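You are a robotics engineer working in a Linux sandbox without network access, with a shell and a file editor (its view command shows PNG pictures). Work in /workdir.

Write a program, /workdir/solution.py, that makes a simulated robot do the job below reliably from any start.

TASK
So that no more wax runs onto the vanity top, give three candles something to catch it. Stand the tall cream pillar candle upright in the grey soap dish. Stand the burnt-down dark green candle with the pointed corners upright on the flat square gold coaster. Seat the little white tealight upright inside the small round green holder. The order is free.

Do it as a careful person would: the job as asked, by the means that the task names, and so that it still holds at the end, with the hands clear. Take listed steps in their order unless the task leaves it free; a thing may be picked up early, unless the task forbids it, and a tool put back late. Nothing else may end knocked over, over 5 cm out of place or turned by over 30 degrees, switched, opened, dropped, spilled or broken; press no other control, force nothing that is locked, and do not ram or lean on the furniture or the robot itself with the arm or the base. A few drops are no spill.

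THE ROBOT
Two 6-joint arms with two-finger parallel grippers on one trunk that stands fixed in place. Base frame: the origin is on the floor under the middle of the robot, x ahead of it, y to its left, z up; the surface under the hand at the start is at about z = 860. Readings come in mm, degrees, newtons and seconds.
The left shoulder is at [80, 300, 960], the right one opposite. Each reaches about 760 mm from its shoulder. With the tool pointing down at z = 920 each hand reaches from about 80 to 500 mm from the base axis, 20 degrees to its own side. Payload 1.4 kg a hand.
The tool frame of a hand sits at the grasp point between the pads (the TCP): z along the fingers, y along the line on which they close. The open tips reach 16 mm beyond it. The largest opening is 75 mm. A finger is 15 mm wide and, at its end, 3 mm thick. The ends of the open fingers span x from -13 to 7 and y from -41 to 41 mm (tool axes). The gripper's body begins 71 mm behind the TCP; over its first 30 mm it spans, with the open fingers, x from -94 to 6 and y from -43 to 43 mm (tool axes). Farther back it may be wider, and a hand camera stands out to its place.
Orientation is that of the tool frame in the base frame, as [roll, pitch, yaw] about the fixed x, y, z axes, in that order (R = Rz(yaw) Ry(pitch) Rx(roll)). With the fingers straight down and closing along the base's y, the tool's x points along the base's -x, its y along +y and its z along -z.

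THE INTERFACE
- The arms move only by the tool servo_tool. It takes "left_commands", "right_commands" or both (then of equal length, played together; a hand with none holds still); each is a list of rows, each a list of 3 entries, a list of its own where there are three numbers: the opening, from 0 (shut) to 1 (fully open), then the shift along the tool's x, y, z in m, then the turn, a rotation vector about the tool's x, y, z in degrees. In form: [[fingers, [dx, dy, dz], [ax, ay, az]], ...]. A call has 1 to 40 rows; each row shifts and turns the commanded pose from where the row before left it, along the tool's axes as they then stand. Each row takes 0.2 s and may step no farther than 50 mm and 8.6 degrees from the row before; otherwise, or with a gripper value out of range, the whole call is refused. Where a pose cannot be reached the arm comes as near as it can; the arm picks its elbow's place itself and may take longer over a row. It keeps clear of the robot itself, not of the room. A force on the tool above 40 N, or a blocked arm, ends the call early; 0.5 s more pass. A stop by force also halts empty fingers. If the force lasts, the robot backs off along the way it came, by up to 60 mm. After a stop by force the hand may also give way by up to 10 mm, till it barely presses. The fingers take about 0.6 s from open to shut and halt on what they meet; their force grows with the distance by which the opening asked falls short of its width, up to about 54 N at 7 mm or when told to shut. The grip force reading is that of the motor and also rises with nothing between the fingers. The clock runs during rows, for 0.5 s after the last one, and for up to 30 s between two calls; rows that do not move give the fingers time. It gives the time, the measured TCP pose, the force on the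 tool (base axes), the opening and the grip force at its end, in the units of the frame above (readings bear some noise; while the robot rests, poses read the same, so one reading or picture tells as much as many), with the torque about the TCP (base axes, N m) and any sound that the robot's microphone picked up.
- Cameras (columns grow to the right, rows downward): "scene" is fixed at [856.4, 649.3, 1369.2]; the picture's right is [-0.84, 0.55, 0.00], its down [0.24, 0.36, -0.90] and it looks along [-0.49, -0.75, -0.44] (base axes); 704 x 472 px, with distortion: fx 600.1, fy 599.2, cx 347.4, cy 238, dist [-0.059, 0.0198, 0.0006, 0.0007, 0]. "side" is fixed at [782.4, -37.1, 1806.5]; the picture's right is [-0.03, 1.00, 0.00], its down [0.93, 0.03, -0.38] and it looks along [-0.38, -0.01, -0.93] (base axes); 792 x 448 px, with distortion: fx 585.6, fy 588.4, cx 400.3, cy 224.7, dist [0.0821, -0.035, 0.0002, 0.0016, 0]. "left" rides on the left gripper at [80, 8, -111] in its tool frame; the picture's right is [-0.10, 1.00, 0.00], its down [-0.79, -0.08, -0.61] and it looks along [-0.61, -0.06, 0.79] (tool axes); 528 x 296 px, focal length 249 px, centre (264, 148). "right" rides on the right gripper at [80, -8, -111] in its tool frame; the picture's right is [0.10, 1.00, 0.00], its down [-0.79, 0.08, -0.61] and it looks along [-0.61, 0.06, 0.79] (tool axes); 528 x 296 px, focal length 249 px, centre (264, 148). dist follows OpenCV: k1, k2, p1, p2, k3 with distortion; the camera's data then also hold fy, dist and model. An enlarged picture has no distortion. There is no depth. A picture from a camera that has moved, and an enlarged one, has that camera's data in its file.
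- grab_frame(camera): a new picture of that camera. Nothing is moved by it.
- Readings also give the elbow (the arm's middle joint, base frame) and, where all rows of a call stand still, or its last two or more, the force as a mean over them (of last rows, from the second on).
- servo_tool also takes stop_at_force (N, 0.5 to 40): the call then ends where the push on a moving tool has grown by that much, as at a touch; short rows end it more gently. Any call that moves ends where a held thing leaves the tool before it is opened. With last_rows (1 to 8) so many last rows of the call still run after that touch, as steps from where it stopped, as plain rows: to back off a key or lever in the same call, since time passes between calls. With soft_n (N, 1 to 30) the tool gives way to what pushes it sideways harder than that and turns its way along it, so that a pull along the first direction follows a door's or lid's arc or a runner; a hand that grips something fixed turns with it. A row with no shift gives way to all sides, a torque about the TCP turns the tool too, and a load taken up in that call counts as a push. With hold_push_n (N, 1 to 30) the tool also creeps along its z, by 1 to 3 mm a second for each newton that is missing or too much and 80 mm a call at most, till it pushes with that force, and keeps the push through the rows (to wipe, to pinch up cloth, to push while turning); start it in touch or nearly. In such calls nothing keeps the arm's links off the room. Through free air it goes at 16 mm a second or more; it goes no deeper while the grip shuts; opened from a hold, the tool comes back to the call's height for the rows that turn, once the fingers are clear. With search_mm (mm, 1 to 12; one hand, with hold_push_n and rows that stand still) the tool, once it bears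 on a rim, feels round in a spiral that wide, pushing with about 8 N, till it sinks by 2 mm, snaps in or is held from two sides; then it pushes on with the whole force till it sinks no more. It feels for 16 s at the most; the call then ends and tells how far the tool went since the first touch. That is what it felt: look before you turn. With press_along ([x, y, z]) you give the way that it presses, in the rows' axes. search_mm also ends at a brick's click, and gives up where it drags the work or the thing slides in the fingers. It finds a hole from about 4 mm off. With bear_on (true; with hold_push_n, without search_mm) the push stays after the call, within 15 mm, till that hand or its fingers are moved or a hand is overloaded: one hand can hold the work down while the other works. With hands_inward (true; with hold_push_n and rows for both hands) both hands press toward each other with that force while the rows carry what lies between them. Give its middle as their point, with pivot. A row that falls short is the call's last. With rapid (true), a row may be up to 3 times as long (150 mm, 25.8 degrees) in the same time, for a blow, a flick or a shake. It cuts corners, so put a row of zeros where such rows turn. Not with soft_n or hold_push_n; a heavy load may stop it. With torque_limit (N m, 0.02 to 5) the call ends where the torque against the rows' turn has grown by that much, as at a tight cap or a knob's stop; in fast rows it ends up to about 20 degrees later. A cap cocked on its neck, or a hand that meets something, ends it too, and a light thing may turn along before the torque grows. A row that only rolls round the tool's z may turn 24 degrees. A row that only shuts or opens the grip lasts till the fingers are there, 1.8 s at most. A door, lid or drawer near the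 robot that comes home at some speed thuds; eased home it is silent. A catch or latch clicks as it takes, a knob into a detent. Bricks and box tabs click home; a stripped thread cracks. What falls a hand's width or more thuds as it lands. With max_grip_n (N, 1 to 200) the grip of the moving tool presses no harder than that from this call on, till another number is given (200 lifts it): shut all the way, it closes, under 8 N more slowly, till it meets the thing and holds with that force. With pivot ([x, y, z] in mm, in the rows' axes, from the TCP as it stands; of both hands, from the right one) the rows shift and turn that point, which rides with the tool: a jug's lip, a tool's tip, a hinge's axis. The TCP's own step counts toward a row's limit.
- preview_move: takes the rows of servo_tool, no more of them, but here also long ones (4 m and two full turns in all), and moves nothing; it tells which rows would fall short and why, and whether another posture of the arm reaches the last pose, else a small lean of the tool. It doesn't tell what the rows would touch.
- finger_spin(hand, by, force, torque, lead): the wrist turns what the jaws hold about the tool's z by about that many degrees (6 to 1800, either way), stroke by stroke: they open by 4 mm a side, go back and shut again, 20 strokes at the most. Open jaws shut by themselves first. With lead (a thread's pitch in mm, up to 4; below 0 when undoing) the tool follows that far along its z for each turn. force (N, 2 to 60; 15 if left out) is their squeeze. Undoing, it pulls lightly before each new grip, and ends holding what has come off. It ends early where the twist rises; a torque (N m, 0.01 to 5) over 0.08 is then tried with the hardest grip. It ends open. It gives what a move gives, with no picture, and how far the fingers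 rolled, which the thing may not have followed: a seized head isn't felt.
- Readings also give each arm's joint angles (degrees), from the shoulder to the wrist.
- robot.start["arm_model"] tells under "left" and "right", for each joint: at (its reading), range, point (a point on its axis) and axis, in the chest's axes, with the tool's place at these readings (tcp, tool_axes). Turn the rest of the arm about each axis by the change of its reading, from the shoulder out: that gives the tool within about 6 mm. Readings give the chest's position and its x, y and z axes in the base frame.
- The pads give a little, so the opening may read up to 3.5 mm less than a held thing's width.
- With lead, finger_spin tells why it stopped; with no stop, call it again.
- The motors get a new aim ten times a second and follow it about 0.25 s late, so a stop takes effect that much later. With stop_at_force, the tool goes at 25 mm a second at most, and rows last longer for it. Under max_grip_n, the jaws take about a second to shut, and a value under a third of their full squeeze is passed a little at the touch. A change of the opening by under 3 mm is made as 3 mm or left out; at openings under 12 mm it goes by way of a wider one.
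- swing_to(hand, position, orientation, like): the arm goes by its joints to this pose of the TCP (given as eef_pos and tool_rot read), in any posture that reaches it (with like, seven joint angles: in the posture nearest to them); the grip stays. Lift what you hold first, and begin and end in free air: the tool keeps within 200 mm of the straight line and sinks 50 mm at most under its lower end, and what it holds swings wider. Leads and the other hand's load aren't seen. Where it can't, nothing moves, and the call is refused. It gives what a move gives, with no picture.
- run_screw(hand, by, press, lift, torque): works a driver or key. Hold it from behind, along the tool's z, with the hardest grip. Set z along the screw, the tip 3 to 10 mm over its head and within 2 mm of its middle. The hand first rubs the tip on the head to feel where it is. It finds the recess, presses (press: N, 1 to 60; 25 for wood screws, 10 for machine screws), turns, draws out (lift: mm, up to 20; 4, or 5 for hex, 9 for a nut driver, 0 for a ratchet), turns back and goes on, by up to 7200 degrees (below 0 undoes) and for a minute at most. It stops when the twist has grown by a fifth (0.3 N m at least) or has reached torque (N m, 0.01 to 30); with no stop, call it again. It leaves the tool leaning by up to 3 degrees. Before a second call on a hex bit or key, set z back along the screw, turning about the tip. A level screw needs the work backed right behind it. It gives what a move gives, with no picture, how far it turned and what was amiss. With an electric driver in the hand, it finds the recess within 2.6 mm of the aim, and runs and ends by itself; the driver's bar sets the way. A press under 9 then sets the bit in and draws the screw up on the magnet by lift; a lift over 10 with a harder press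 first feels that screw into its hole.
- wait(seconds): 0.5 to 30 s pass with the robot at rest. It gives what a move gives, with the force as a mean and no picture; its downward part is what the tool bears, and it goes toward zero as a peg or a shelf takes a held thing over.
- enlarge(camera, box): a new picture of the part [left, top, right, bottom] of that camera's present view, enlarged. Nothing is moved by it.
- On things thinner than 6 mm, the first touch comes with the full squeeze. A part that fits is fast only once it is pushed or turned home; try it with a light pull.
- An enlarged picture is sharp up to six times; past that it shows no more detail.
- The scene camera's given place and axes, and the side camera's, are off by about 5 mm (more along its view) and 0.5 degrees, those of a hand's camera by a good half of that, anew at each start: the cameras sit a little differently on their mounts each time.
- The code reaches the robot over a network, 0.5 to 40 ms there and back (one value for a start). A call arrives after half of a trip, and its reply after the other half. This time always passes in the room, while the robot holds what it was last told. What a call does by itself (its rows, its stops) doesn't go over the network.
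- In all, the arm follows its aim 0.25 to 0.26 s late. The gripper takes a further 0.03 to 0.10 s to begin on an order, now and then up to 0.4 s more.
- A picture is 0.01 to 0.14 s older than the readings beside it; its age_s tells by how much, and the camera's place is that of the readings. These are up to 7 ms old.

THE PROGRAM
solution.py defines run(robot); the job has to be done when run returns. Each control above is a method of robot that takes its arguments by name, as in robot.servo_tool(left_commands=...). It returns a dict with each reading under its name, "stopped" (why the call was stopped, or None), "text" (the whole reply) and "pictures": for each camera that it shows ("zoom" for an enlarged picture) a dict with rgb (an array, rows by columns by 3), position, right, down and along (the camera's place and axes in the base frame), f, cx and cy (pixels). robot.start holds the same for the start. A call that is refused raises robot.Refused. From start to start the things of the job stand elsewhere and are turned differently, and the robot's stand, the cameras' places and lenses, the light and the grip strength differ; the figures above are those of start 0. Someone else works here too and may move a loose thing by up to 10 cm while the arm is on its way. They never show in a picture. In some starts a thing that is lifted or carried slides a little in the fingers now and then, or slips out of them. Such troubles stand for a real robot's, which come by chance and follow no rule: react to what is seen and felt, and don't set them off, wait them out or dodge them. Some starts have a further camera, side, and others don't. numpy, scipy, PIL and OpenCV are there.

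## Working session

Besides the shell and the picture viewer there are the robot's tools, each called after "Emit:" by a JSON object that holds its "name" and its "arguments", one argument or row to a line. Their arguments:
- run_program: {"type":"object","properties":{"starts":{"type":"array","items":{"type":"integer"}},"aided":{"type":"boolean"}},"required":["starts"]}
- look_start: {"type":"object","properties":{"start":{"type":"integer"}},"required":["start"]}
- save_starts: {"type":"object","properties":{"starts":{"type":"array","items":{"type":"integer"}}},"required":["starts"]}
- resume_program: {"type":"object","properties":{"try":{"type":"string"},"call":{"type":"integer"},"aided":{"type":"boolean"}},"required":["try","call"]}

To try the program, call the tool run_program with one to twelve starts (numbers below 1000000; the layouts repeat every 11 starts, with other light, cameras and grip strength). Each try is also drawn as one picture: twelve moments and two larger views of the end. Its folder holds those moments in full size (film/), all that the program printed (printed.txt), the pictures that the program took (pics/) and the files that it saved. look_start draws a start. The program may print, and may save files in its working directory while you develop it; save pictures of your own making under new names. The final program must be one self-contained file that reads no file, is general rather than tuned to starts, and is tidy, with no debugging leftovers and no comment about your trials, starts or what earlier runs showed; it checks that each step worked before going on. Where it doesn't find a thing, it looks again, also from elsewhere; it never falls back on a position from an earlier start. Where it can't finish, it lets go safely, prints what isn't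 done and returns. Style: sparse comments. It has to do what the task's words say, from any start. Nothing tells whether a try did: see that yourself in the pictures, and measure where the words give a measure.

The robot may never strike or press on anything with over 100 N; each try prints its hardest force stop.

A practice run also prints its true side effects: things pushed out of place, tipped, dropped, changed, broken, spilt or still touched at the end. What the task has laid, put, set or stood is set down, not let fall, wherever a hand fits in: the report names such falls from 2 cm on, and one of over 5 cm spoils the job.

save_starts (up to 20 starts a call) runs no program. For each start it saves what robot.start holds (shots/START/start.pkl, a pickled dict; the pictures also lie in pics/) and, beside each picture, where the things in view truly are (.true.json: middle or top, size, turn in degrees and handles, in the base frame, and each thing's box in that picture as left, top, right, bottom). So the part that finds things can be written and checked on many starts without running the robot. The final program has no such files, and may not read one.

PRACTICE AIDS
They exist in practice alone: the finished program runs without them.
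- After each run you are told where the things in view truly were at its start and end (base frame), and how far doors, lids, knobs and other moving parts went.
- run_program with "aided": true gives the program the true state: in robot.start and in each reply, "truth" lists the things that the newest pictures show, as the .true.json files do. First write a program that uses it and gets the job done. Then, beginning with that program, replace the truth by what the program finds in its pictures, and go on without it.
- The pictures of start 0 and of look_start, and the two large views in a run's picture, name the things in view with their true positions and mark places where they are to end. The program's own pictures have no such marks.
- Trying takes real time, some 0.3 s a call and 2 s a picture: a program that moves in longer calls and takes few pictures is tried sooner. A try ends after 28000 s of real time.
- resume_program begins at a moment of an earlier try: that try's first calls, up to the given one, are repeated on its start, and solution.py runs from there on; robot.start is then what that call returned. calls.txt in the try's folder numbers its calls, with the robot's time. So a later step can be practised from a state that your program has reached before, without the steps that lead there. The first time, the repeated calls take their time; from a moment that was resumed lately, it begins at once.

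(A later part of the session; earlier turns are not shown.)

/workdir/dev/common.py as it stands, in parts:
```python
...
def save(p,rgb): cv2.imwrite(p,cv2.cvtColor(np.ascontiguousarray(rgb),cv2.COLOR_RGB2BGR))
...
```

Emit:
{"name": "run_program", "arguments": {
  "starts": [100,101,102,103,104,105,106,107,108,109,110],
  "aided": false
}}

```text
start 100: the program ran to its end; ended at 370 s after 260 calls; force stops 0; side effects: none; picture: runs/022_start100/film.png
truly, at the start (base frame, mm): pillar candle middle [586.0, 113.0, 919.0], turned -100.0 degrees; soap dish middle [543.0, 306.0, 872.0], turned 87.0 degrees; burnt-down candle middle [600.0, -32.0, 892.0], turned -90.0 degrees; candle coaster middle [540.0, -170.0, 861.0], turned -90.0 degrees; tealight middle [500.0, -69.0, 868.0], turned 107.0 degrees; tealight holder top [493.0, 98.0, 868.0], turned -11.0 degrees; lighter safety slide middle [440.0, -434.0, 882.0], slid to 0.0 (shut 0.0, open 10.0); candle lighter middle [440.0, -504.0, 870.0], turned -90.0 degrees; plastic scraper middle [520.0, -435.0, 867.0], turned -90.0 degrees; lighter button middle [440.0, -484.0, 884.0], slid to -0.0 (shut 0.0, open 5.0); tealight holder middle [493.0, 98.0, 873.0], turned -11.0 degrees; small dish middle [655.0, -295.0, 875.0], turned -90.0 degrees; corner cabinet drawer middle [650.0, -455.0, 737.0], slid to 0.0 (shut 0.0, open 615.0); candle snuffer middle [713.0, 190.0, 877.0], turned 88.0 degrees; face cloth middle [468.0, 648.0, 863.0], its own corners [[375.0, 745.0, 863.0], [369.0, 561.0, 864.0], [555.0, 554.0, 863.0], [560.0, 738.0, 863.0]], 100% lying open; top vanity drawer middle [651.0, 80.0, 742.0], slid to 0.0 (shut 0.0, open 615.0)
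truly, at the end (base frame, mm): pillar candle middle [543.0, 308.0, 929.0], turned -80.0 degrees; soap dish middle [543.0, 306.0, 872.0], turned 87.0 degrees; burnt-down candle middle [542.0, -169.0, 894.0], turned -89.0 degrees; candle coaster middle [540.0, -170.0, 861.0], turned -90.0 degrees; tealight middle [494.0, 99.0, 876.0], turned 129.0 degrees; tealight holder top [493.0, 98.0, 868.0], turned -10.0 degrees; lighter safety slide middle [440.0, -434.0, 882.0], slid to 0.0 (shut 0.0, open 10.0); candle lighter middle [440.0, -504.0, 870.0], turned -90.0 degrees; lighter button middle [440.0, -484.0, 884.0], slid to -0.0 (shut 0.0, open 5.0); plastic scraper middle [520.0, -435.0, 867.0], turned -90.0 degrees; tealight holder middle [493.0, 98.0, 873.0], turned -10.0 degrees; small dish middle [655.0, -295.0, 875.0], turned -90.0 degrees; face cloth middle [468.0, 648.0, 863.0], its own corners [[375.0, 745.0, 863.0], [369.0, 561.0, 864.0], [555.0, 554.0, 863.0], [560.0, 738.0, 863.0]], 100% lying open
truly, parts that move: lighter safety slide slides from 0 (shut) to 10 (open) mm: 0 at the start, 0 to 0 on the way, 0 at the end; lighter button slides from 0 (shut) to 5 (open) mm: -0 at the start, -0 to -0 on the way, -0 at the end; corner cabinet drawer slides from 0 (shut) to 615 (open) mm: 0 at the start, 0 to 0 on the way, 0 at the end; top vanity drawer slides from 0 (shut) to 615 (open) mm: 0 at the start, 0 to 0 on the way, 0 at the end; spray bottle trigger turns from 0 (shut) to 20 (open) degrees: -0 at the start, -0 to -0 on the way, -0 at the end; soap pump slides from 0 (shut) to 9 (open) mm: -0 at the start, -0 to -0 on the way, -0 at the end; second vanity drawer slides from 0 (shut) to 615 (open) mm: 0 at the start, 0 to 0 on the way, 0 at the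 end
Done: the pillar candle onto the soap dish
Done: the green candle onto the coaster
Done: the tealight onto the holder

start 101: the program ran to its end; ended at 393 s after 289 calls; force stops 0; side effects: none; picture: runs/022_start101/film.png
truly, at the start (base frame, mm): pillar candle middle [617.0, 147.0, 919.0], turned 16.0 degrees; soap dish middle [480.0, 365.0, 872.0], turned 75.0 degrees; burnt-down candle middle [600.0, 18.0, 892.0], turned -90.0 degrees; candle coaster middle [540.0, -120.0, 861.0], turned -90.0 degrees; tealight middle [476.0, -37.0, 868.0], turned 27.0 degrees; tealight holder top [462.0, 138.0, 868.0], turned 155.0 degrees; candle lighter middle [440.0, -454.0, 870.0], turned -90.0 degrees; lighter button middle [440.0, -434.0, 884.0], slid to -0.0 (shut 0.0, open 5.0); plastic scraper middle [520.0, -385.0, 867.0], turned -90.0 degrees; tealight holder middle [462.0, 138.0, 873.0], turned 155.0 degrees; small dish middle [655.0, -245.0, 875.0], turned -90.0 degrees; corner cabinet drawer middle [650.0, -405.0, 737.0], slid to 0.0 (shut 0.0, open 615.0); candle snuffer middle [713.0, 240.0, 877.0], turned 88.0 degrees; hair dryer middle [716.0, -489.0, 883.0], turned -90.0 degrees; top vanity drawer middle [651.0, 130.0, 742.0], slid to 0.0 (shut 0.0, open 615.0); cool shot button middle [701.0, -508.0, 887.0], slid to -0.0 (shut 0.0, open 4.0)
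truly, at the end (base frame, mm): pillar candle middle [482.0, 366.0, 929.0], turned 39.0 degrees; soap dish middle [480.0, 365.0, 872.0], turned 75.0 degrees; burnt-down candle middle [543.0, -122.0, 894.0], turned -89.0 degrees; candle coaster middle [540.0, -120.0, 861.0], turned -90.0 degrees; tealight middle [462.0, 140.0, 876.0], turned 45.0 degrees; tealight holder top [462.0, 138.0, 868.0], turned 155.0 degrees; lighter button middle [440.0, -434.0, 884.0], slid to -0.0 (shut 0.0, open 5.0); candle lighter middle [440.0, -454.0, 870.0], turned -90.0 degrees; plastic scraper middle [520.0, -385.0, 867.0], turned -90.0 degrees; tealight holder middle [462.0, 138.0, 873.0], turned 155.0 degrees; small dish middle [655.0, -245.0, 875.0], turned -90.0 degrees
truly, parts that move: lighter button slides from 0 (shut) to 5 (open) mm: -0 at the start, -0 to -0 on the way, -0 at the end; corner cabinet drawer slides from 0 (shut) to 615 (open) mm: 0 at the start, 0 to 0 on the way, 0 at the end; top vanity drawer slides from 0 (shut) to 615 (open) mm: 0 at the start, 0 to 0 on the way, 0 at the end; cool shot button slides from 0 (shut) to 4 (open) mm: -0 at the start, -0 to -0 on the way, -0 at the end; lighter safety slide slides from 0 (shut) to 10 (open) mm: 0 at the start, 0 to 0 on the way, 0 at the end; candle warmer switch slides from 0 (shut) to 17 (open) mm: 0 at the start, 0 to 0 on the way, 0 at the end; soap pump slides from 0 (shut) to 9 (open) mm: -0 at the start, -0 to -0 on the way, -0 at the end; second vanity drawer slides from 0 (shut) to 615 (open) mm: 0 at the start, 0 to 0 on the way, 0 at the end
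Hitch: the right hand doesn't see the green candle where it was
Done: the pillar candle onto the soap dish
Done: the green candle onto the coaster
Done: the tealight onto the holder

start 102: the program ran to its end; ended at 402 s after 277 calls; force stops 0; side effects: none; picture: runs/022_start102/film.png
truly, at the start (base frame, mm): pillar candle middle [617.0, 230.0, 919.0], turned 68.0 degrees; soap dish middle [412.0, 340.0, 872.0], turned 60.0 degrees; burnt-down candle middle [600.0, 18.0, 892.0], turned -90.0 degrees; candle coaster middle [540.0, -120.0, 861.0], turned -90.0 degrees; tealight middle [433.0, 9.0, 868.0], turned -47.0 degrees; tealight holder top [410.0, 114.0, 868.0], turned -121.0 degrees; lighter safety slide middle [440.0, -384.0, 882.0], slid to 0.0 (shut 0.0, open 10.0); candle lighter middle [440.0, -454.0, 870.0], turned -90.0 degrees; lighter button middle [440.0, -434.0, 884.0], slid to -0.0 (shut 0.0, open 5.0); plastic scraper middle [520.0, -385.0, 867.0], turned -90.0 degrees; tealight holder middle [410.0, 114.0, 873.0], turned -121.0 degrees; small dish middle [655.0, -245.0, 875.0], turned -90.0 degrees; corner cabinet drawer middle [650.0, -405.0, 737.0], slid to 0.0 (shut 0.0, open 615.0); hair dryer middle [716.0, -489.0, 883.0], turned -90.0 degrees; cool shot button middle [701.0, -508.0, 887.0], slid to -0.0 (shut 0.0, open 4.0); bath oil bottle middle [789.0, -241.0, 919.0], turned -125.0 degrees
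truly, at the end (base frame, mm): pillar candle middle [414.0, 341.0, 929.0], turned 82.0 degrees; soap dish middle [412.0, 340.0, 872.0], turned 60.0 degrees; burnt-down candle middle [542.0, -120.0, 894.0], turned -89.0 degrees; candle coaster middle [540.0, -120.0, 861.0], turned -90.0 degrees; tealight middle [409.0, 114.0, 876.0], turned -37.0 degrees; tealight holder top [410.0, 114.0, 868.0], turned -121.0 degrees; lighter safety slide middle [440.0, -384.0, 882.0], slid to 0.0 (shut 0.0, open 10.0); lighter button middle [440.0, -434.0, 884.0], slid to -0.0 (shut 0.0, open 5.0); candle lighter middle [440.0, -454.0, 870.0], turned -90.0 degrees; plastic scraper middle [520.0, -385.0, 867.0], turned -90.0 degrees; tealight holder middle [410.0, 114.0, 873.0], turned -121.0 degrees; small dish middle [655.0, -245.0, 875.0], turned -90.0 degrees; hair dryer middle [716.0, -489.0, 883.0], turned -90.0 degrees
truly, parts that move: lighter safety slide slides from 0 (shut) to 10 (open) mm: 0 at the start, 0 to 0 on the way, 0 at the end; lighter button slides from 0 (shut) to 5 (open) mm: -0 at the start, -0 to -0 on the way, -0 at the end; corner cabinet drawer slides from 0 (shut) to 615 (open) mm: 0 at the start, 0 to 0 on the way, 0 at the end; cool shot button slides from 0 (shut) to 4 (open) mm: -0 at the start, -0 to -0 on the way, -0 at the end; top vanity drawer slides from 0 (shut) to 615 (open) mm: 0 at the start, 0 to 0 on the way, 0 at the end; spray bottle trigger turns from 0 (shut) to 20 (open) degrees: -0 at the start, -0 to -0 on the way, -0 at the end; soap pump slides from 0 (shut) to 9 (open) mm: -0 at the start, -0 to -0 on the way, -0 at the end; second vanity drawer slides from 0 (shut) to 615 (open) mm: 0 at the start, 0 to 0 on the way, 0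 at the end
Done: the pillar candle onto the soap dish
Done: the green candle onto the coaster
Done: the tealight onto the holder

start 103: the program ran to its end; ended at 336 s after 252 calls; force stops 0; side effects: none; picture: runs/022_start103/film.png
truly, at the start (base frame, mm): pillar candle middle [683.0, 252.0, 919.0], turned 4.0 degrees; soap dish middle [555.0, 312.0, 872.0], turned -101.0 degrees; burnt-down candle middle [650.0, -32.0, 892.0], turned -90.0 degrees; candle coaster middle [590.0, -170.0, 861.0], turned -90.0 degrees; tealight middle [498.0, -106.0, 868.0], turned -24.0 degrees; tealight holder top [512.0, 16.0, 868.0], turned 90.0 degrees; lighter safety slide middle [490.0, -434.0, 882.0], slid to 0.0 (shut 0.0, open 10.0); candle lighter middle [490.0, -504.0, 870.0], turned -90.0 degrees; lighter button middle [490.0, -484.0, 884.0], slid to -0.0 (shut 0.0, open 5.0); plastic scraper middle [570.0, -435.0, 867.0], turned -90.0 degrees; small dish middle [705.0, -295.0, 875.0], turned -90.0 degrees; tealight holder middle [512.0, 16.0, 873.0], turned 90.0 degrees; face cloth middle [518.0, 648.0, 863.0], its own corners [[425.0, 745.0, 863.0], [419.0, 561.0, 864.0], [605.0, 554.0, 863.0], [610.0, 738.0, 863.0]], 100% lying open; corner cabinet drawer middle [700.0, -455.0, 737.0], slid to 0.0 (shut 0.0, open 615.0); candle snuffer middle [763.0, 190.0, 877.0], turned 88.0 degrees; top vanity drawer middle [701.0, 80.0, 742.0], slid to 0.0 (shut 0.0, open 615.0)
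truly, at the end (base frame, mm): pillar candle middle [557.0, 311.0, 929.0], turned 11.0 degrees; soap dish middle [555.0, 312.0, 872.0], turned -100.0 degrees; burnt-down candle middle [593.0, -171.0, 894.0], turned -90.0 degrees; candle coaster middle [590.0, -170.0, 861.0], turned -90.0 degrees; tealight middle [509.0, 13.0, 876.0], turned 1.0 degrees; tealight holder top [511.0, 12.0, 868.0], turned 101.0 degrees; lighter safety slide middle [490.0, -434.0, 882.0], slid to 0.0 (shut 0.0, open 10.0); candle lighter middle [490.0, -504.0, 870.0], turned -90.0 degrees; lighter button middle [490.0, -484.0, 884.0], slid to -0.0 (shut 0.0, open 5.0); plastic scraper middle [570.0, -435.0, 867.0], turned -90.0 degrees; face cloth middle [518.0, 648.0, 863.0], its own corners [[425.0, 745.0, 863.0], [419.0, 561.0, 864.0], [605.0, 554.0, 863.0], [610.0, 738.0, 863.0]], 100% lying open; tealight holder middle [511.0, 12.0, 873.0], turned 101.0 degrees; vanity light switch middle [200.0, -735.0, 1175.0], turned to 25.0 degrees (shut -25.0, open 25.0)
truly, parts that move: lighter safety slide slides from 0 (shut) to 10 (open) mm: 0 at the start, 0 to 0 on the way, 0 at the end; lighter button slides from 0 (shut) to 5 (open) mm: -0 at the start, -0 to -0 on the way, -0 at the end; corner cabinet drawer slides from 0 (shut) to 615 (open) mm: 0 at the start, 0 to 0 on the way, 0 at the end; top vanity drawer slides from 0 (shut) to 615 (open) mm: 0 at the start, 0 to 0 on the way, 0 at the end; cool shot button slides from 0 (shut) to 4 (open) mm: -0 at the start, -0 to -0 on the way, -0 at the end; vanity light switch turns from -25 (shut) to 25 (open) degrees: 25 at the start, 25 to 25 on the way, 25 at the end; spray bottle trigger turns from 0 (shut) to 20 (open) degrees: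 -0 at the start, -0 to -0 on the way, -0 at the end; toothbrush button slides from 0 (shut) to 2 (open) mm: -0 at the start, -0 to -0 on the way, -0 at the end
Done: the pillar candle onto the soap dish
Done: the green candle onto the coaster
Done: the tealight onto the holder

start 104: the program ran to its end; ended at 431 s after 311 calls; force stops 0; side effects: none; picture: runs/022_start104/film.png
truly, at the start (base frame, mm): pillar candle middle [625.0, 158.0, 919.0], turned -75.0 degrees; soap dish middle [434.0, 319.0, 872.0], turned -9.0 degrees; burnt-down candle middle [600.0, -32.0, 892.0], turned -90.0 degrees; candle coaster middle [540.0, -170.0, 861.0], turned -90.0 degrees; tealight middle [457.0, 69.0, 868.0], turned -150.0 degrees; tealight holder top [378.0, 89.0, 868.0], turned -174.0 degrees; lighter safety slide middle [440.0, -434.0, 882.0], slid to 0.0 (shut 0.0, open 10.0); candle lighter middle [440.0, -504.0, 870.0], turned -90.0 degrees; plastic scraper middle [520.0, -435.0, 867.0], turned -90.0 degrees; lighter button middle [440.0, -484.0, 884.0], slid to -0.0 (shut 0.0, open 5.0); tealight holder middle [378.0, 89.0, 873.0], turned -174.0 degrees; small dish middle [655.0, -295.0, 875.0], turned -90.0 degrees; corner cabinet drawer middle [650.0, -455.0, 737.0], slid to 0.0 (shut 0.0, open 615.0); hair dryer middle [716.0, -539.0, 883.0], turned -90.0 degrees; face cloth middle [468.0, 648.0, 863.0], its own corners [[375.0, 745.0, 863.0], [369.0, 561.0, 864.0], [555.0, 554.0, 863.0], [560.0, 738.0, 863.0]], 100% lying open; bath oil bottle middle [789.0, -291.0, 919.0], turned -125.0 degrees
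truly, at the end (base frame, mm): pillar candle middle [436.0, 319.0, 929.0], turned -59.0 degrees; soap dish middle [434.0, 319.0, 872.0], turned -9.0 degrees; burnt-down candle middle [542.0, -169.0, 894.0], turned -90.0 degrees; candle coaster middle [540.0, -170.0, 861.0], turned -90.0 degrees; tealight middle [378.0, 90.0, 876.0], turned -150.0 degrees; tealight holder top [378.0, 89.0, 868.0], turned -174.0 degrees; candle lighter middle [440.0, -504.0, 870.0], turned -90.0 degrees; lighter button middle [440.0, -484.0, 884.0], slid to -0.0 (shut 0.0, open 5.0); plastic scraper middle [520.0, -435.0, 867.0], turned -90.0 degrees; tealight holder middle [378.0, 89.0, 873.0], turned -174.0 degrees; small dish middle [655.0, -295.0, 875.0], turned -90.0 degrees; face cloth middle [468.0, 648.0, 863.0], its own corners [[375.0, 745.0, 863.0], [369.0, 561.0, 864.0], [555.0, 554.0, 863.0], [560.0, 738.0, 863.0]], 100% lying open; vanity light switch middle [150.0, -735.0, 1175.0], turned to 25.0 degrees (shut -25.0, open 25.0)
truly, parts that move: lighter safety slide slides from 0 (shut) to 10 (open) mm: 0 at the start, 0 to 0 on the way, 0 at the end; lighter button slides from 0 (shut) to 5 (open) mm: -0 at the start, -0 to -0 on the way, -0 at the end; corner cabinet drawer slides from 0 (shut) to 615 (open) mm: 0 at the start, 0 to 0 on the way, 0 at the end; cool shot button slides from 0 (shut) to 4 (open) mm: -0 at the start, -0 to -0 on the way, -0 at the end; vanity light switch turns from -25 (shut) to 25 (open) degrees: 25 at the start, 25 to 25 on the way, 25 at the end; top vanity drawer slides from 0 (shut) to 615 (open) mm: 0 at the start, 0 to 0 on the way, 0 at the end; candle warmer switch slides from 0 (shut) to 17 (open) mm: 0 at the start, 0 to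 0 on the way, 0 at the end; spray bottle trigger turns from 0 (shut) to 20 (open) degrees: -0 at the start, -0 to -0 on the way, -0 at the end
Hitch: the left hand falls short of its aim
Done: the pillar candle onto the soap dish
Done: the green candle onto the coaster
Done: the tealight onto the holder

start 105: the program ran to its end; ended at 371 s after 279 calls; force stops 0; side effects: none; picture: runs/022_start105/film.png
truly, at the start (base frame, mm): pillar candle middle [589.0, 153.0, 919.0], turned -69.0 degrees; soap dish middle [458.0, 224.0, 872.0], turned -176.0 degrees; burnt-down candle middle [600.0, -32.0, 892.0], turned -90.0 degrees; candle coaster middle [540.0, -170.0, 861.0], turned -90.0 degrees; tealight middle [413.0, -188.0, 868.0], turned 28.0 degrees; tealight holder top [403.0, 22.0, 868.0], turned -78.0 degrees; lighter safety slide middle [440.0, -434.0, 882.0], slid to 0.0 (shut 0.0, open 10.0); candle lighter middle [440.0, -504.0, 870.0], turned -90.0 degrees; plastic scraper middle [520.0, -435.0, 867.0], turned -90.0 degrees; small dish middle [655.0, -295.0, 875.0], turned -90.0 degrees; tealight holder middle [403.0, 22.0, 873.0], turned -78.0 degrees; corner cabinet drawer middle [650.0, -455.0, 737.0], slid to 0.0 (shut 0.0, open 615.0); hair dryer middle [716.0, -539.0, 883.0], turned -90.0 degrees; face cloth middle [468.0, 648.0, 863.0], its own corners [[375.0, 745.0, 863.0], [369.0, 561.0, 864.0], [555.0, 554.0, 863.0], [560.0, 738.0, 863.0]], 100% lying open; bath oil bottle middle [789.0, -291.0, 919.0], turned -125.0 degrees; cool shot button middle [701.0, -558.0, 887.0], slid to -0.0 (shut 0.0, open 4.0)
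truly, at the end (base frame, mm): pillar candle middle [460.0, 223.0, 929.0], turned -65.0 degrees; soap dish middle [458.0, 224.0, 872.0], turned -176.0 degrees; burnt-down candle middle [542.0, -171.0, 894.0], turned -90.0 degrees; candle coaster middle [540.0, -170.0, 861.0], turned -90.0 degrees; tealight middle [404.0, 21.0, 876.0], turned 54.0 degrees; tealight holder top [403.0, 22.0, 868.0], turned -78.0 degrees; candle lighter middle [440.0, -504.0, 870.0], turned -90.0 degrees; lighter button middle [440.0, -484.0, 884.0], slid to -0.0 (shut 0.0, open 5.0); plastic scraper middle [520.0, -435.0, 867.0], turned -90.0 degrees; tealight holder middle [403.0, 22.0, 873.0], turned -78.0 degrees; face cloth middle [468.0, 648.0, 863.0], its own corners [[375.0, 745.0, 863.0], [369.0, 561.0, 864.0], [555.0, 554.0, 863.0], [560.0, 738.0, 863.0]], 100% lying open; small dish middle [655.0, -295.0, 875.0], turned -90.0 degrees
truly, parts that move: lighter safety slide slides from 0 (shut) to 10 (open) mm: 0 at the start, 0 to 0 on the way, 0 at the end; corner cabinet drawer slides from 0 (shut) to 615 (open) mm: 0 at the start, 0 to 0 on the way, 0 at the end; cool shot button slides from 0 (shut) to 4 (open) mm: -0 at the start, -0 to -0 on the way, -0 at the end; lighter button slides from 0 (shut) to 5 (open) mm: -0 at the start, -0 to -0 on the way, -0 at the end; top vanity drawer slides from 0 (shut) to 615 (open) mm: 0 at the start, 0 to 0 on the way, 0 at the end; soap pump slides from 0 (shut) to 9 (open) mm: -0 at the start, -0 to -0 on the way, -0 at the end; second vanity drawer slides from 0 (shut) to 615 (open) mm: 0 at the start, 0 to 0 on the way, 0 at the end
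Done: the pillar candle onto the soap dish
Done: the green candle onto the coaster
Done: the tealight onto the holder

start 106: the program ran to its end; ended at 328 s after 246 calls; force stops 0; side effects: none; picture: runs/022_start106/film.png
truly, at the start (base frame, mm): pillar candle middle [652.0, 143.0, 919.0], turned 12.0 degrees; soap dish middle [457.0, 234.0, 872.0], turned 97.0 degrees; burnt-down candle middle [650.0, -82.0, 892.0], turned -90.0 degrees; candle coaster middle [590.0, -220.0, 861.0], turned -90.0 degrees; tealight middle [500.0, -175.0, 868.0], turned 36.0 degrees; tealight holder top [481.0, 77.0, 868.0], turned 166.0 degrees; lighter safety slide middle [490.0, -484.0, 882.0], slid to 0.0 (shut 0.0, open 10.0); candle lighter middle [490.0, -554.0, 870.0], turned -90.0 degrees; plastic scraper middle [570.0, -485.0, 867.0], turned -90.0 degrees; lighter button middle [490.0, -534.0, 884.0], slid to -0.0 (shut 0.0, open 5.0); tealight holder middle [481.0, 77.0, 873.0], turned 166.0 degrees; small dish middle [705.0, -345.0, 875.0], turned -90.0 degrees; face cloth middle [518.0, 598.0, 863.0], its own corners [[425.0, 695.0, 863.0], [419.0, 511.0, 864.0], [605.0, 504.0, 863.0], [610.0, 688.0, 863.0]], 100% lying open; corner cabinet drawer middle [700.0, -505.0, 737.0], slid to 0.0 (shut 0.0, open 615.0); hair dryer middle [766.0, -589.0, 883.0], turned -90.0 degrees; bath oil bottle middle [839.0, -341.0, 919.0], turned -125.0 degrees
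truly, at the end (base frame, mm): pillar candle middle [459.0, 234.0, 929.0], turned 19.0 degrees; soap dish middle [457.0, 234.0, 872.0], turned 97.0 degrees; burnt-down candle middle [592.0, -222.0, 894.0], turned -90.0 degrees; candle coaster middle [590.0, -220.0, 861.0], turned -90.0 degrees; tealight middle [480.0, 77.0, 876.0], turned 63.0 degrees; tealight holder top [481.0, 77.0, 868.0], turned 166.0 degrees; lighter safety slide middle [490.0, -484.0, 882.0], slid to 0.0 (shut 0.0, open 10.0); candle lighter middle [490.0, -554.0, 870.0], turned -90.0 degrees; lighter button middle [490.0, -534.0, 884.0], slid to -0.0 (shut 0.0, open 5.0); tealight holder middle [481.0, 77.0, 873.0], turned 166.0 degrees; plastic scraper middle [570.0, -485.0, 867.0], turned -90.0 degrees; face cloth middle [518.0, 598.0, 863.0], its own corners [[425.0, 695.0, 863.0], [419.0, 511.0, 864.0], [605.0, 504.0, 863.0], [610.0, 688.0, 863.0]], 100% lying open
truly, parts that move: lighter safety slide slides from 0 (shut) to 10 (open) mm: 0 at the start, 0 to 0 on the way, 0 at the end; lighter button slides from 0 (shut) to 5 (open) mm: -0 at the start, -0 to -0 on the way, -0 at the end; corner cabinet drawer slides from 0 (shut) to 615 (open) mm: 0 at the start, 0 to 0 on the way, 0 at the end; top vanity drawer slides from 0 (shut) to 615 (open) mm: 0 at the start, 0 to 0 on the way, 0 at the end; spray bottle trigger turns from 0 (shut) to 20 (open) degrees: -0 at the start, -0 to -0 on the way, -0 at the end; soap pump slides from 0 (shut) to 9 (open) mm: -0 at the start, -0 to -0 on the way, -0 at the end; second vanity drawer slides from 0 (shut) to 615 (open) mm: 0 at the start, 0 to 0 on the way, 0 at the end
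Done: the pillar candle onto the soap dish
Done: the green candle onto the coaster
Done: the tealight onto the holder

start 107: the program ran to its end; ended at 450 s after 300 calls; force stops 0; side effects: none; picture: runs/022_start107/film.png
truly, at the start (base frame, mm): pillar candle middle [552.0, 197.0, 919.0], turned -169.0 degrees; soap dish middle [473.0, 333.0, 872.0], turned -21.0 degrees; burnt-down candle middle [550.0, 18.0, 892.0], turned -90.0 degrees; candle coaster middle [490.0, -120.0, 861.0], turned -90.0 degrees; tealight middle [326.0, 106.0, 868.0], turned -107.0 degrees; tealight holder top [392.0, -17.0, 868.0], turned -96.0 degrees; candle lighter middle [390.0, -454.0, 870.0], turned -90.0 degrees; lighter button middle [390.0, -434.0, 884.0], slid to -0.0 (shut 0.0, open 5.0); plastic scraper middle [470.0, -385.0, 867.0], turned -90.0 degrees; tealight holder middle [392.0, -17.0, 873.0], turned -96.0 degrees; small dish middle [605.0, -245.0, 875.0], turned -90.0 degrees; corner cabinet drawer middle [600.0, -405.0, 737.0], slid to 0.0 (shut 0.0, open 615.0); candle snuffer middle [663.0, 240.0, 877.0], turned 88.0 degrees; top vanity drawer middle [601.0, 130.0, 742.0], slid to 0.0 (shut 0.0, open 615.0); hair dryer middle [666.0, -489.0, 883.0], turned -90.0 degrees; cool shot button middle [651.0, -508.0, 887.0], slid to -0.0 (shut 0.0, open 4.0)
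truly, at the end (base frame, mm): pillar candle middle [472.0, 331.0, 929.0], turned -152.0 degrees; soap dish middle [473.0, 333.0, 872.0], turned -21.0 degrees; burnt-down candle middle [493.0, -120.0, 894.0], turned -89.0 degrees; candle coaster middle [490.0, -120.0, 861.0], turned -90.0 degrees; tealight middle [392.0, -17.0, 876.0], turned -114.0 degrees; tealight holder top [392.0, -17.0, 868.0], turned -96.0 degrees; lighter safety slide middle [390.0, -384.0, 882.0], slid to 0.0 (shut 0.0, open 10.0); lighter button middle [390.0, -434.0, 884.0], slid to -0.0 (shut 0.0, open 5.0); candle lighter middle [390.0, -454.0, 870.0], turned -90.0 degrees; plastic scraper middle [470.0, -385.0, 867.0], turned -90.0 degrees; small dish middle [605.0, -245.0, 875.0], turned -90.0 degrees; tealight holder middle [392.0, -17.0, 873.0], turned -96.0 degrees; hair dryer middle [666.0, -489.0, 883.0], turned -90.0 degrees; candle snuffer middle [663.0, 240.0, 877.0], turned 88.0 degrees; cool shot button middle [651.0, -508.0, 887.0], slid to -0.0 (shut 0.0, open 4.0); face cloth middle [418.0, 698.0, 863.0], its own corners [[325.0, 795.0, 863.0], [319.0, 611.0, 864.0], [505.0, 604.0, 863.0], [510.0, 788.0, 863.0]], 100% lying open
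truly, parts that move: lighter button slides from 0 (shut) to 5 (open) mm: -0 at the start, -0 to -0 on the way, -0 at the end; corner cabinet drawer slides from 0 (shut) to 615 (open) mm: 0 at the start, 0 to 0 on the way, 0 at the end; top vanity drawer slides from 0 (shut) to 615 (open) mm: 0 at the start, 0 to 0 on the way, 0 at the end; cool shot button slides from 0 (shut) to 4 (open) mm: -0 at the start, -0 to -0 on the way, -0 at the end; hair dryer switch slides from 0 (shut) to 28 (open) mm: 0 at the start, 0 to 0 on the way, 0 at the end; vanity light switch turns from -25 (shut) to 25 (open) degrees: 25 at the start, 25 to 25 on the way, 25 at the end; lighter safety slide slides from 0 (shut) to 10 (open) mm: 0 at the start, 0 to 0 on the way, 0 at the end; spray bottle trigger turns from 0 (shut) to 20 (open) degrees: -0 at the start, -0 to -0 on the way, -0 at the end
Hitch: the right arm stopped: stopped in row 7 (right hand): the held thing left the tool; the commanded pose is now the measured one
Hitch: the right hand doesn't see the green candle where it was
Done: the pillar candle onto the soap dish
Done: the green candle onto the coaster
Done: the tealight onto the holder

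start 108: the program ran to its end; ended at 386 s after 262 calls; force stops 0; side effects: none; picture: runs/022_start108/film.png
truly, at the start (base frame, mm): pillar candle middle [635.0, 230.0, 919.0], turned -42.0 degrees; soap dish middle [605.0, 390.0, 872.0], turned 50.0 degrees; burnt-down candle middle [650.0, 18.0, 892.0], turned -90.0 degrees; candle coaster middle [590.0, -120.0, 861.0], turned -90.0 degrees; tealight middle [454.0, -150.0, 868.0], turned 84.0 degrees; tealight holder top [494.0, 91.0, 868.0], turned 134.0 degrees; candle lighter middle [490.0, -454.0, 870.0], turned -90.0 degrees; lighter button middle [490.0, -434.0, 884.0], slid to -0.0 (shut 0.0, open 5.0); plastic scraper middle [570.0, -385.0, 867.0], turned -90.0 degrees; tealight holder middle [494.0, 91.0, 873.0], turned 134.0 degrees; small dish middle [705.0, -245.0, 875.0], turned -90.0 degrees; corner cabinet drawer middle [700.0, -405.0, 737.0], slid to 0.0 (shut 0.0, open 615.0); candle snuffer middle [763.0, 240.0, 877.0], turned 88.0 degrees; top vanity drawer middle [701.0, 130.0, 742.0], slid to 0.0 (shut 0.0, open 615.0); hair dryer middle [766.0, -489.0, 883.0], turned -90.0 degrees; cool shot button middle [751.0, -508.0, 887.0], slid to -0.0 (shut 0.0, open 4.0)
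truly, at the end (base frame, mm): pillar candle middle [606.0, 389.0, 929.0], turned -22.0 degrees; soap dish middle [605.0, 390.0, 872.0], turned 50.0 degrees; burnt-down candle middle [593.0, -122.0, 894.0], turned -109.0 degrees; candle coaster middle [590.0, -120.0, 861.0], turned -90.0 degrees; tealight middle [493.0, 90.0, 876.0], turned 104.0 degrees; tealight holder top [494.0, 91.0, 868.0], turned 134.0 degrees; lighter safety slide middle [490.0, -384.0, 882.0], slid to 0.0 (shut 0.0, open 10.0); lighter button middle [490.0, -434.0, 884.0], slid to -0.0 (shut 0.0, open 5.0); candle lighter middle [490.0, -454.0, 870.0], turned -90.0 degrees; plastic scraper middle [570.0, -385.0, 867.0], turned -90.0 degrees; tealight holder middle [494.0, 91.0, 873.0], turned 134.0 degrees; vanity light switch middle [200.0, -685.0, 1175.0], turned to 25.0 degrees (shut -25.0, open 25.0)
truly, parts that move: lighter button slides from 0 (shut) to 5 (open) mm: -0 at the start, -0 to -0 on the way, -0 at the end; corner cabinet drawer slides from 0 (shut) to 615 (open) mm: 0 at the start, 0 to 0 on the way, 0 at the end; top vanity drawer slides from 0 (shut) to 615 (open) mm: 0 at the start, 0 to 0 on the way, 0 at the end; cool shot button slides from 0 (shut) to 4 (open) mm: -0 at the start, -0 to -0 on the way, -0 at the end; hair dryer switch slides from 0 (shut) to 28 (open) mm: 0 at the start, 0 to 0 on the way, 0 at the end; vanity light switch turns from -25 (shut) to 25 (open) degrees: 25 at the start, 25 to 25 on the way, 25 at the end; lighter safety slide slides from 0 (shut) to 10 (open) mm: 0 at the start, 0 to 0 on the way, 0 at the end; spray bottle trigger turns from 0 (shut) to 20 (open) degrees: -0 at the start, -0 to -0 on the way, -0 at the end
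Done: the pillar candle onto the soap dish
Done: the green candle onto the coaster
Done: the tealight onto the holder

start 109: the program ran to its end; ended at 396 s after 263 calls; force stops 0; side effects: none; picture: runs/022_start109/film.png
truly, at the start (base frame, mm): pillar candle middle [575.0, 198.0, 919.0], turned 91.0 degrees; soap dish middle [464.0, 305.0, 872.0], turned 4.0 degrees; burnt-down candle middle [600.0, 18.0, 892.0], turned -90.0 degrees; candle coaster middle [540.0, -120.0, 861.0], turned -90.0 degrees; tealight middle [398.0, 36.0, 868.0], turned -136.0 degrees; tealight holder top [490.0, 107.0, 868.0], turned -165.0 degrees; lighter safety slide middle [440.0, -384.0, 882.0], slid to 0.0 (shut 0.0, open 10.0); candle lighter middle [440.0, -454.0, 870.0], turned -90.0 degrees; lighter button middle [440.0, -434.0, 884.0], slid to -0.0 (shut 0.0, open 5.0); plastic scraper middle [520.0, -385.0, 867.0], turned -90.0 degrees; small dish middle [655.0, -245.0, 875.0], turned -90.0 degrees; tealight holder middle [490.0, 107.0, 873.0], turned -165.0 degrees; corner cabinet drawer middle [650.0, -405.0, 737.0], slid to 0.0 (shut 0.0, open 615.0); hair dryer middle [716.0, -489.0, 883.0], turned -90.0 degrees; cool shot button middle [701.0, -508.0, 887.0], slid to -0.0 (shut 0.0, open 4.0); bath oil bottle middle [789.0, -241.0, 919.0], turned -125.0 degrees
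truly, at the end (base frame, mm): pillar candle middle [465.0, 306.0, 929.0], turned 102.0 degrees; soap dish middle [464.0, 305.0, 872.0], turned 5.0 degrees; burnt-down candle middle [543.0, -121.0, 894.0], turned -89.0 degrees; candle coaster middle [540.0, -120.0, 861.0], turned -90.0 degrees; tealight middle [490.0, 107.0, 876.0], turned -114.0 degrees; tealight holder top [490.0, 107.0, 868.0], turned -165.0 degrees; lighter safety slide middle [440.0, -384.0, 882.0], slid to 0.0 (shut 0.0, open 10.0); lighter button middle [440.0, -434.0, 884.0], slid to -0.0 (shut 0.0, open 5.0); candle lighter middle [440.0, -454.0, 870.0], turned -90.0 degrees; plastic scraper middle [520.0, -385.0, 867.0], turned -90.0 degrees; tealight holder middle [490.0, 107.0, 873.0], turned -165.0 degrees; small dish middle [655.0, -245.0, 875.0], turned -90.0 degrees; hair dryer middle [716.0, -489.0, 883.0], turned -90.0 degrees
truly, parts that move: lighter safety slide slides from 0 (shut) to 10 (open) mm: 0 at the start, 0 to 0 on the way, 0 at the end; lighter button slides from 0 (shut) to 5 (open) mm: -0 at the start, -0 to -0 on the way, -0 at the end; corner cabinet drawer slides from 0 (shut) to 615 (open) mm: 0 at the start, 0 to 0 on the way, 0 at the end; cool shot button slides from 0 (shut) to 4 (open) mm: -0 at the start, -0 to -0 on the way, -0 at the end; top vanity drawer slides from 0 (shut) to 615 (open) mm: 0 at the start, 0 to 0 on the way, 0 at the end; soap pump slides from 0 (shut) to 9 (open) mm: -0 at the start, -0 to -0 on the way, -0 at the end; second vanity drawer slides from 0 (shut) to 615 (open) mm: 0 at the start, 0 to 0 on the way, 0 at the end
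Hitch: the left hand doesn't see the tealight where it was
Done: the pillar candle onto the soap dish
Done: the green candle onto the coaster
Done: the tealight onto the holder

start 110: the program ran to its end; ended at 335 s after 251 calls; force stops 0; side effects: none; picture: runs/022_start110/film.png
truly, at the start (base frame, mm): pillar candle middle [652.0, 69.0, 919.0], turned 171.0 degrees; soap dish middle [525.0, 165.0, 872.0], turned 53.0 degrees; burnt-down candle middle [650.0, -132.0, 892.0], turned -90.0 degrees; candle coaster middle [590.0, -270.0, 861.0], turned -90.0 degrees; tealight middle [470.0, -287.0, 868.0], turned 102.0 degrees; tealight holder top [552.0, -81.0, 868.0], turned 137.0 degrees; lighter safety slide middle [490.0, -534.0, 882.0], slid to 0.0 (shut 0.0, open 10.0); tealight holder middle [552.0, -81.0, 873.0], turned 137.0 degrees; candle lighter middle [490.0, -604.0, 870.0], turned -90.0 degrees; face cloth middle [518.0, 548.0, 863.0], its own corners [[425.0, 645.0, 863.0], [419.0, 461.0, 864.0], [605.0, 454.0, 863.0], [610.0, 638.0, 863.0]], 100% lying open; plastic scraper middle [570.0, -535.0, 867.0], turned -90.0 degrees; lighter button middle [490.0, -584.0, 884.0], slid to -0.0 (shut 0.0, open 5.0); small dish middle [705.0, -395.0, 875.0], turned -90.0 degrees; corner cabinet drawer middle [700.0, -555.0, 737.0], slid to 0.0 (shut 0.0, open 615.0); candle snuffer middle [763.0, 90.0, 877.0], turned 88.0 degrees; sponge middle [830.0, 250.0, 876.0]
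truly, at the end (base frame, mm): pillar candle middle [527.0, 164.0, 929.0], turned 177.0 degrees; soap dish middle [525.0, 165.0, 872.0], turned 54.0 degrees; burnt-down candle middle [592.0, -271.0, 894.0], turned -90.0 degrees; candle coaster middle [590.0, -270.0, 861.0], turned -90.0 degrees; tealight middle [552.0, -81.0, 876.0], turned 124.0 degrees; tealight holder top [552.0, -81.0, 868.0], turned 137.0 degrees; lighter safety slide middle [490.0, -534.0, 882.0], slid to 0.0 (shut 0.0, open 10.0); candle lighter middle [490.0, -604.0, 870.0], turned -90.0 degrees; lighter button middle [490.0, -584.0, 884.0], slid to -0.0 (shut 0.0, open 5.0); face cloth middle [518.0, 548.0, 863.0], its own corners [[425.0, 645.0, 863.0], [419.0, 461.0, 864.0], [605.0, 454.0, 863.0], [610.0, 638.0, 863.0]], 100% lying open; plastic scraper middle [570.0, -535.0, 867.0], turned -90.0 degrees; tealight holder middle [552.0, -81.0, 873.0], turned 137.0 degrees
truly, parts that move: lighter safety slide slides from 0 (shut) to 10 (open) mm: 0 at the start, 0 to 0 on the way, 0 at the end; lighter button slides from 0 (shut) to 5 (open) mm: -0 at the start, -0 to -0 on the way, -0 at the end; corner cabinet drawer slides from 0 (shut) to 615 (open) mm: 0 at the start, 0 to 0 on the way, 0 at the end; top vanity drawer slides from 0 (shut) to 615 (open) mm: 0 at the start, 0 to 0 on the way, 0 at the end; spray bottle trigger turns from 0 (shut) to 20 (open) degrees: -0 at the start, -0 to -0 on the way, -0 at the end; second vanity drawer slides from 0 (shut) to 615 (open) mm: 0 at the start, 0 to 0 on the way, 0 at the end; candle warmer switch slides from 0 (shut) to 17 (open) mm: 0 at the start, 0 to 0 on the way, 0 at the end; soap pump slides from 0 (shut) to 9 (open) mm: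 -0 at the start, -0 to -0 on the way, -0 at the end
Done: the pillar candle onto the soap dish
Done: the green candle onto the coaster
Done: the tealight onto the holder
```

View /workdir/runs/022_start107/film.png

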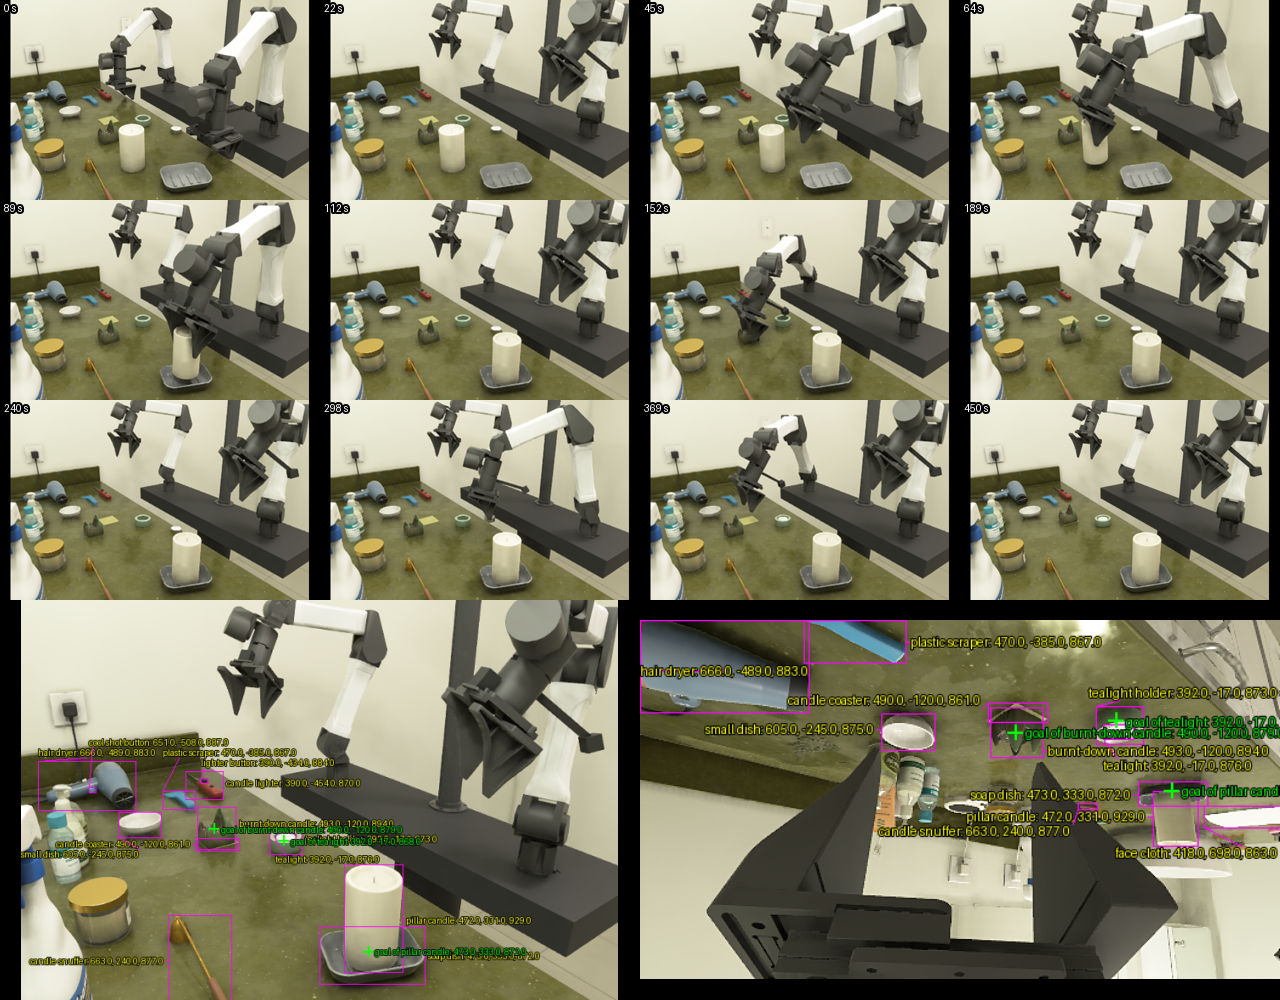

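```bash
cd /workdir/runs; grep -n -i "stop\|left the" 022_start107/calls.txt | head; sed -n 1,5p 022_start107/calls.txt | cut -c1-300; ls 022_start107 022_start107/film; ls 022_start107/pics | wc -l
```

```text
1 2.2 s servo_tool
2 4.8 s servo_tool
3 4.8 s grab_frame
4 7.0 s servo_tool
5 9.5 s servo_tool
022_start107:
calls.txt
film
film.png
pics
printed.txt
solution.py

022_start107/film:
00_0s.png
01_22s.png
02_45s.png
03_64s.png
04_89s.png
05_112s.png
06_152s.png
07_189s.png
08_240s.png
09_298s.png
10_369s.png
11_450s.png
300
```

```bash
cd /workdir/runs; python - <<'EOF'
from PIL import Image, ImageDraw
import glob
ims=[]
for d in sorted(glob.glob('022_*')):
    f=sorted(glob.glob(d+'/film/11_*'))[0]
    im=Image.open(f).convert('RGB'); print(d, im.size)
    im=im.resize((528,354)); ImageDraw.Draw(im).text((5,5),d,fill=(255,0,0)); ims.append(im)
W=Image.new('RGB',(528*3,354*4))
for k,im in enumerate(ims): W.paste(im,((k%3)*528,(k//3)*354))
W.save('/tmp/ends.png')
EOF
ls 022_start104/pics | head -400 | tr '\n' ' ' | cut -c1-600
```

```text
022_start100 (640, 400)
022_start101 (640, 400)
022_start102 (640, 400)
022_start103 (640, 400)
022_start104 (640, 400)
022_start105 (640, 400)
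022_start106 (640, 400)
022_start107 (640, 400)
022_start108 (640, 400)
022_start109 (640, 400)
022_start110 (640, 400)
000_left.json 000_left.png 000_right.json 000_right.png 000_scene.json 000_scene.png 000_side.json 000_side.png 003_left.json 003_left.png 007_right.json 007_right.png 008_scene.json 008_scene.png 009_zoom.json 009_zoom.png 010_zoom.json 010_zoom.png 011_zoom.json 011_zoom.png 013_zoom.json 013_zoom.png 014_zoom.json 014_zoom.png 015_zoom.json 015_zoom.png 017_zoom.json 017_zoom.png 018_side.json 018_side.png 019_zoom.json 019_zoom.png 020_zoom.json 020_zoom.png 022_left.json 022_left.png 023_right.json 023_right.png 026_zoom.json 026_zoom.png 027_zoom.json 027_zoom.png 028_zoom.json 028_zoom.
```

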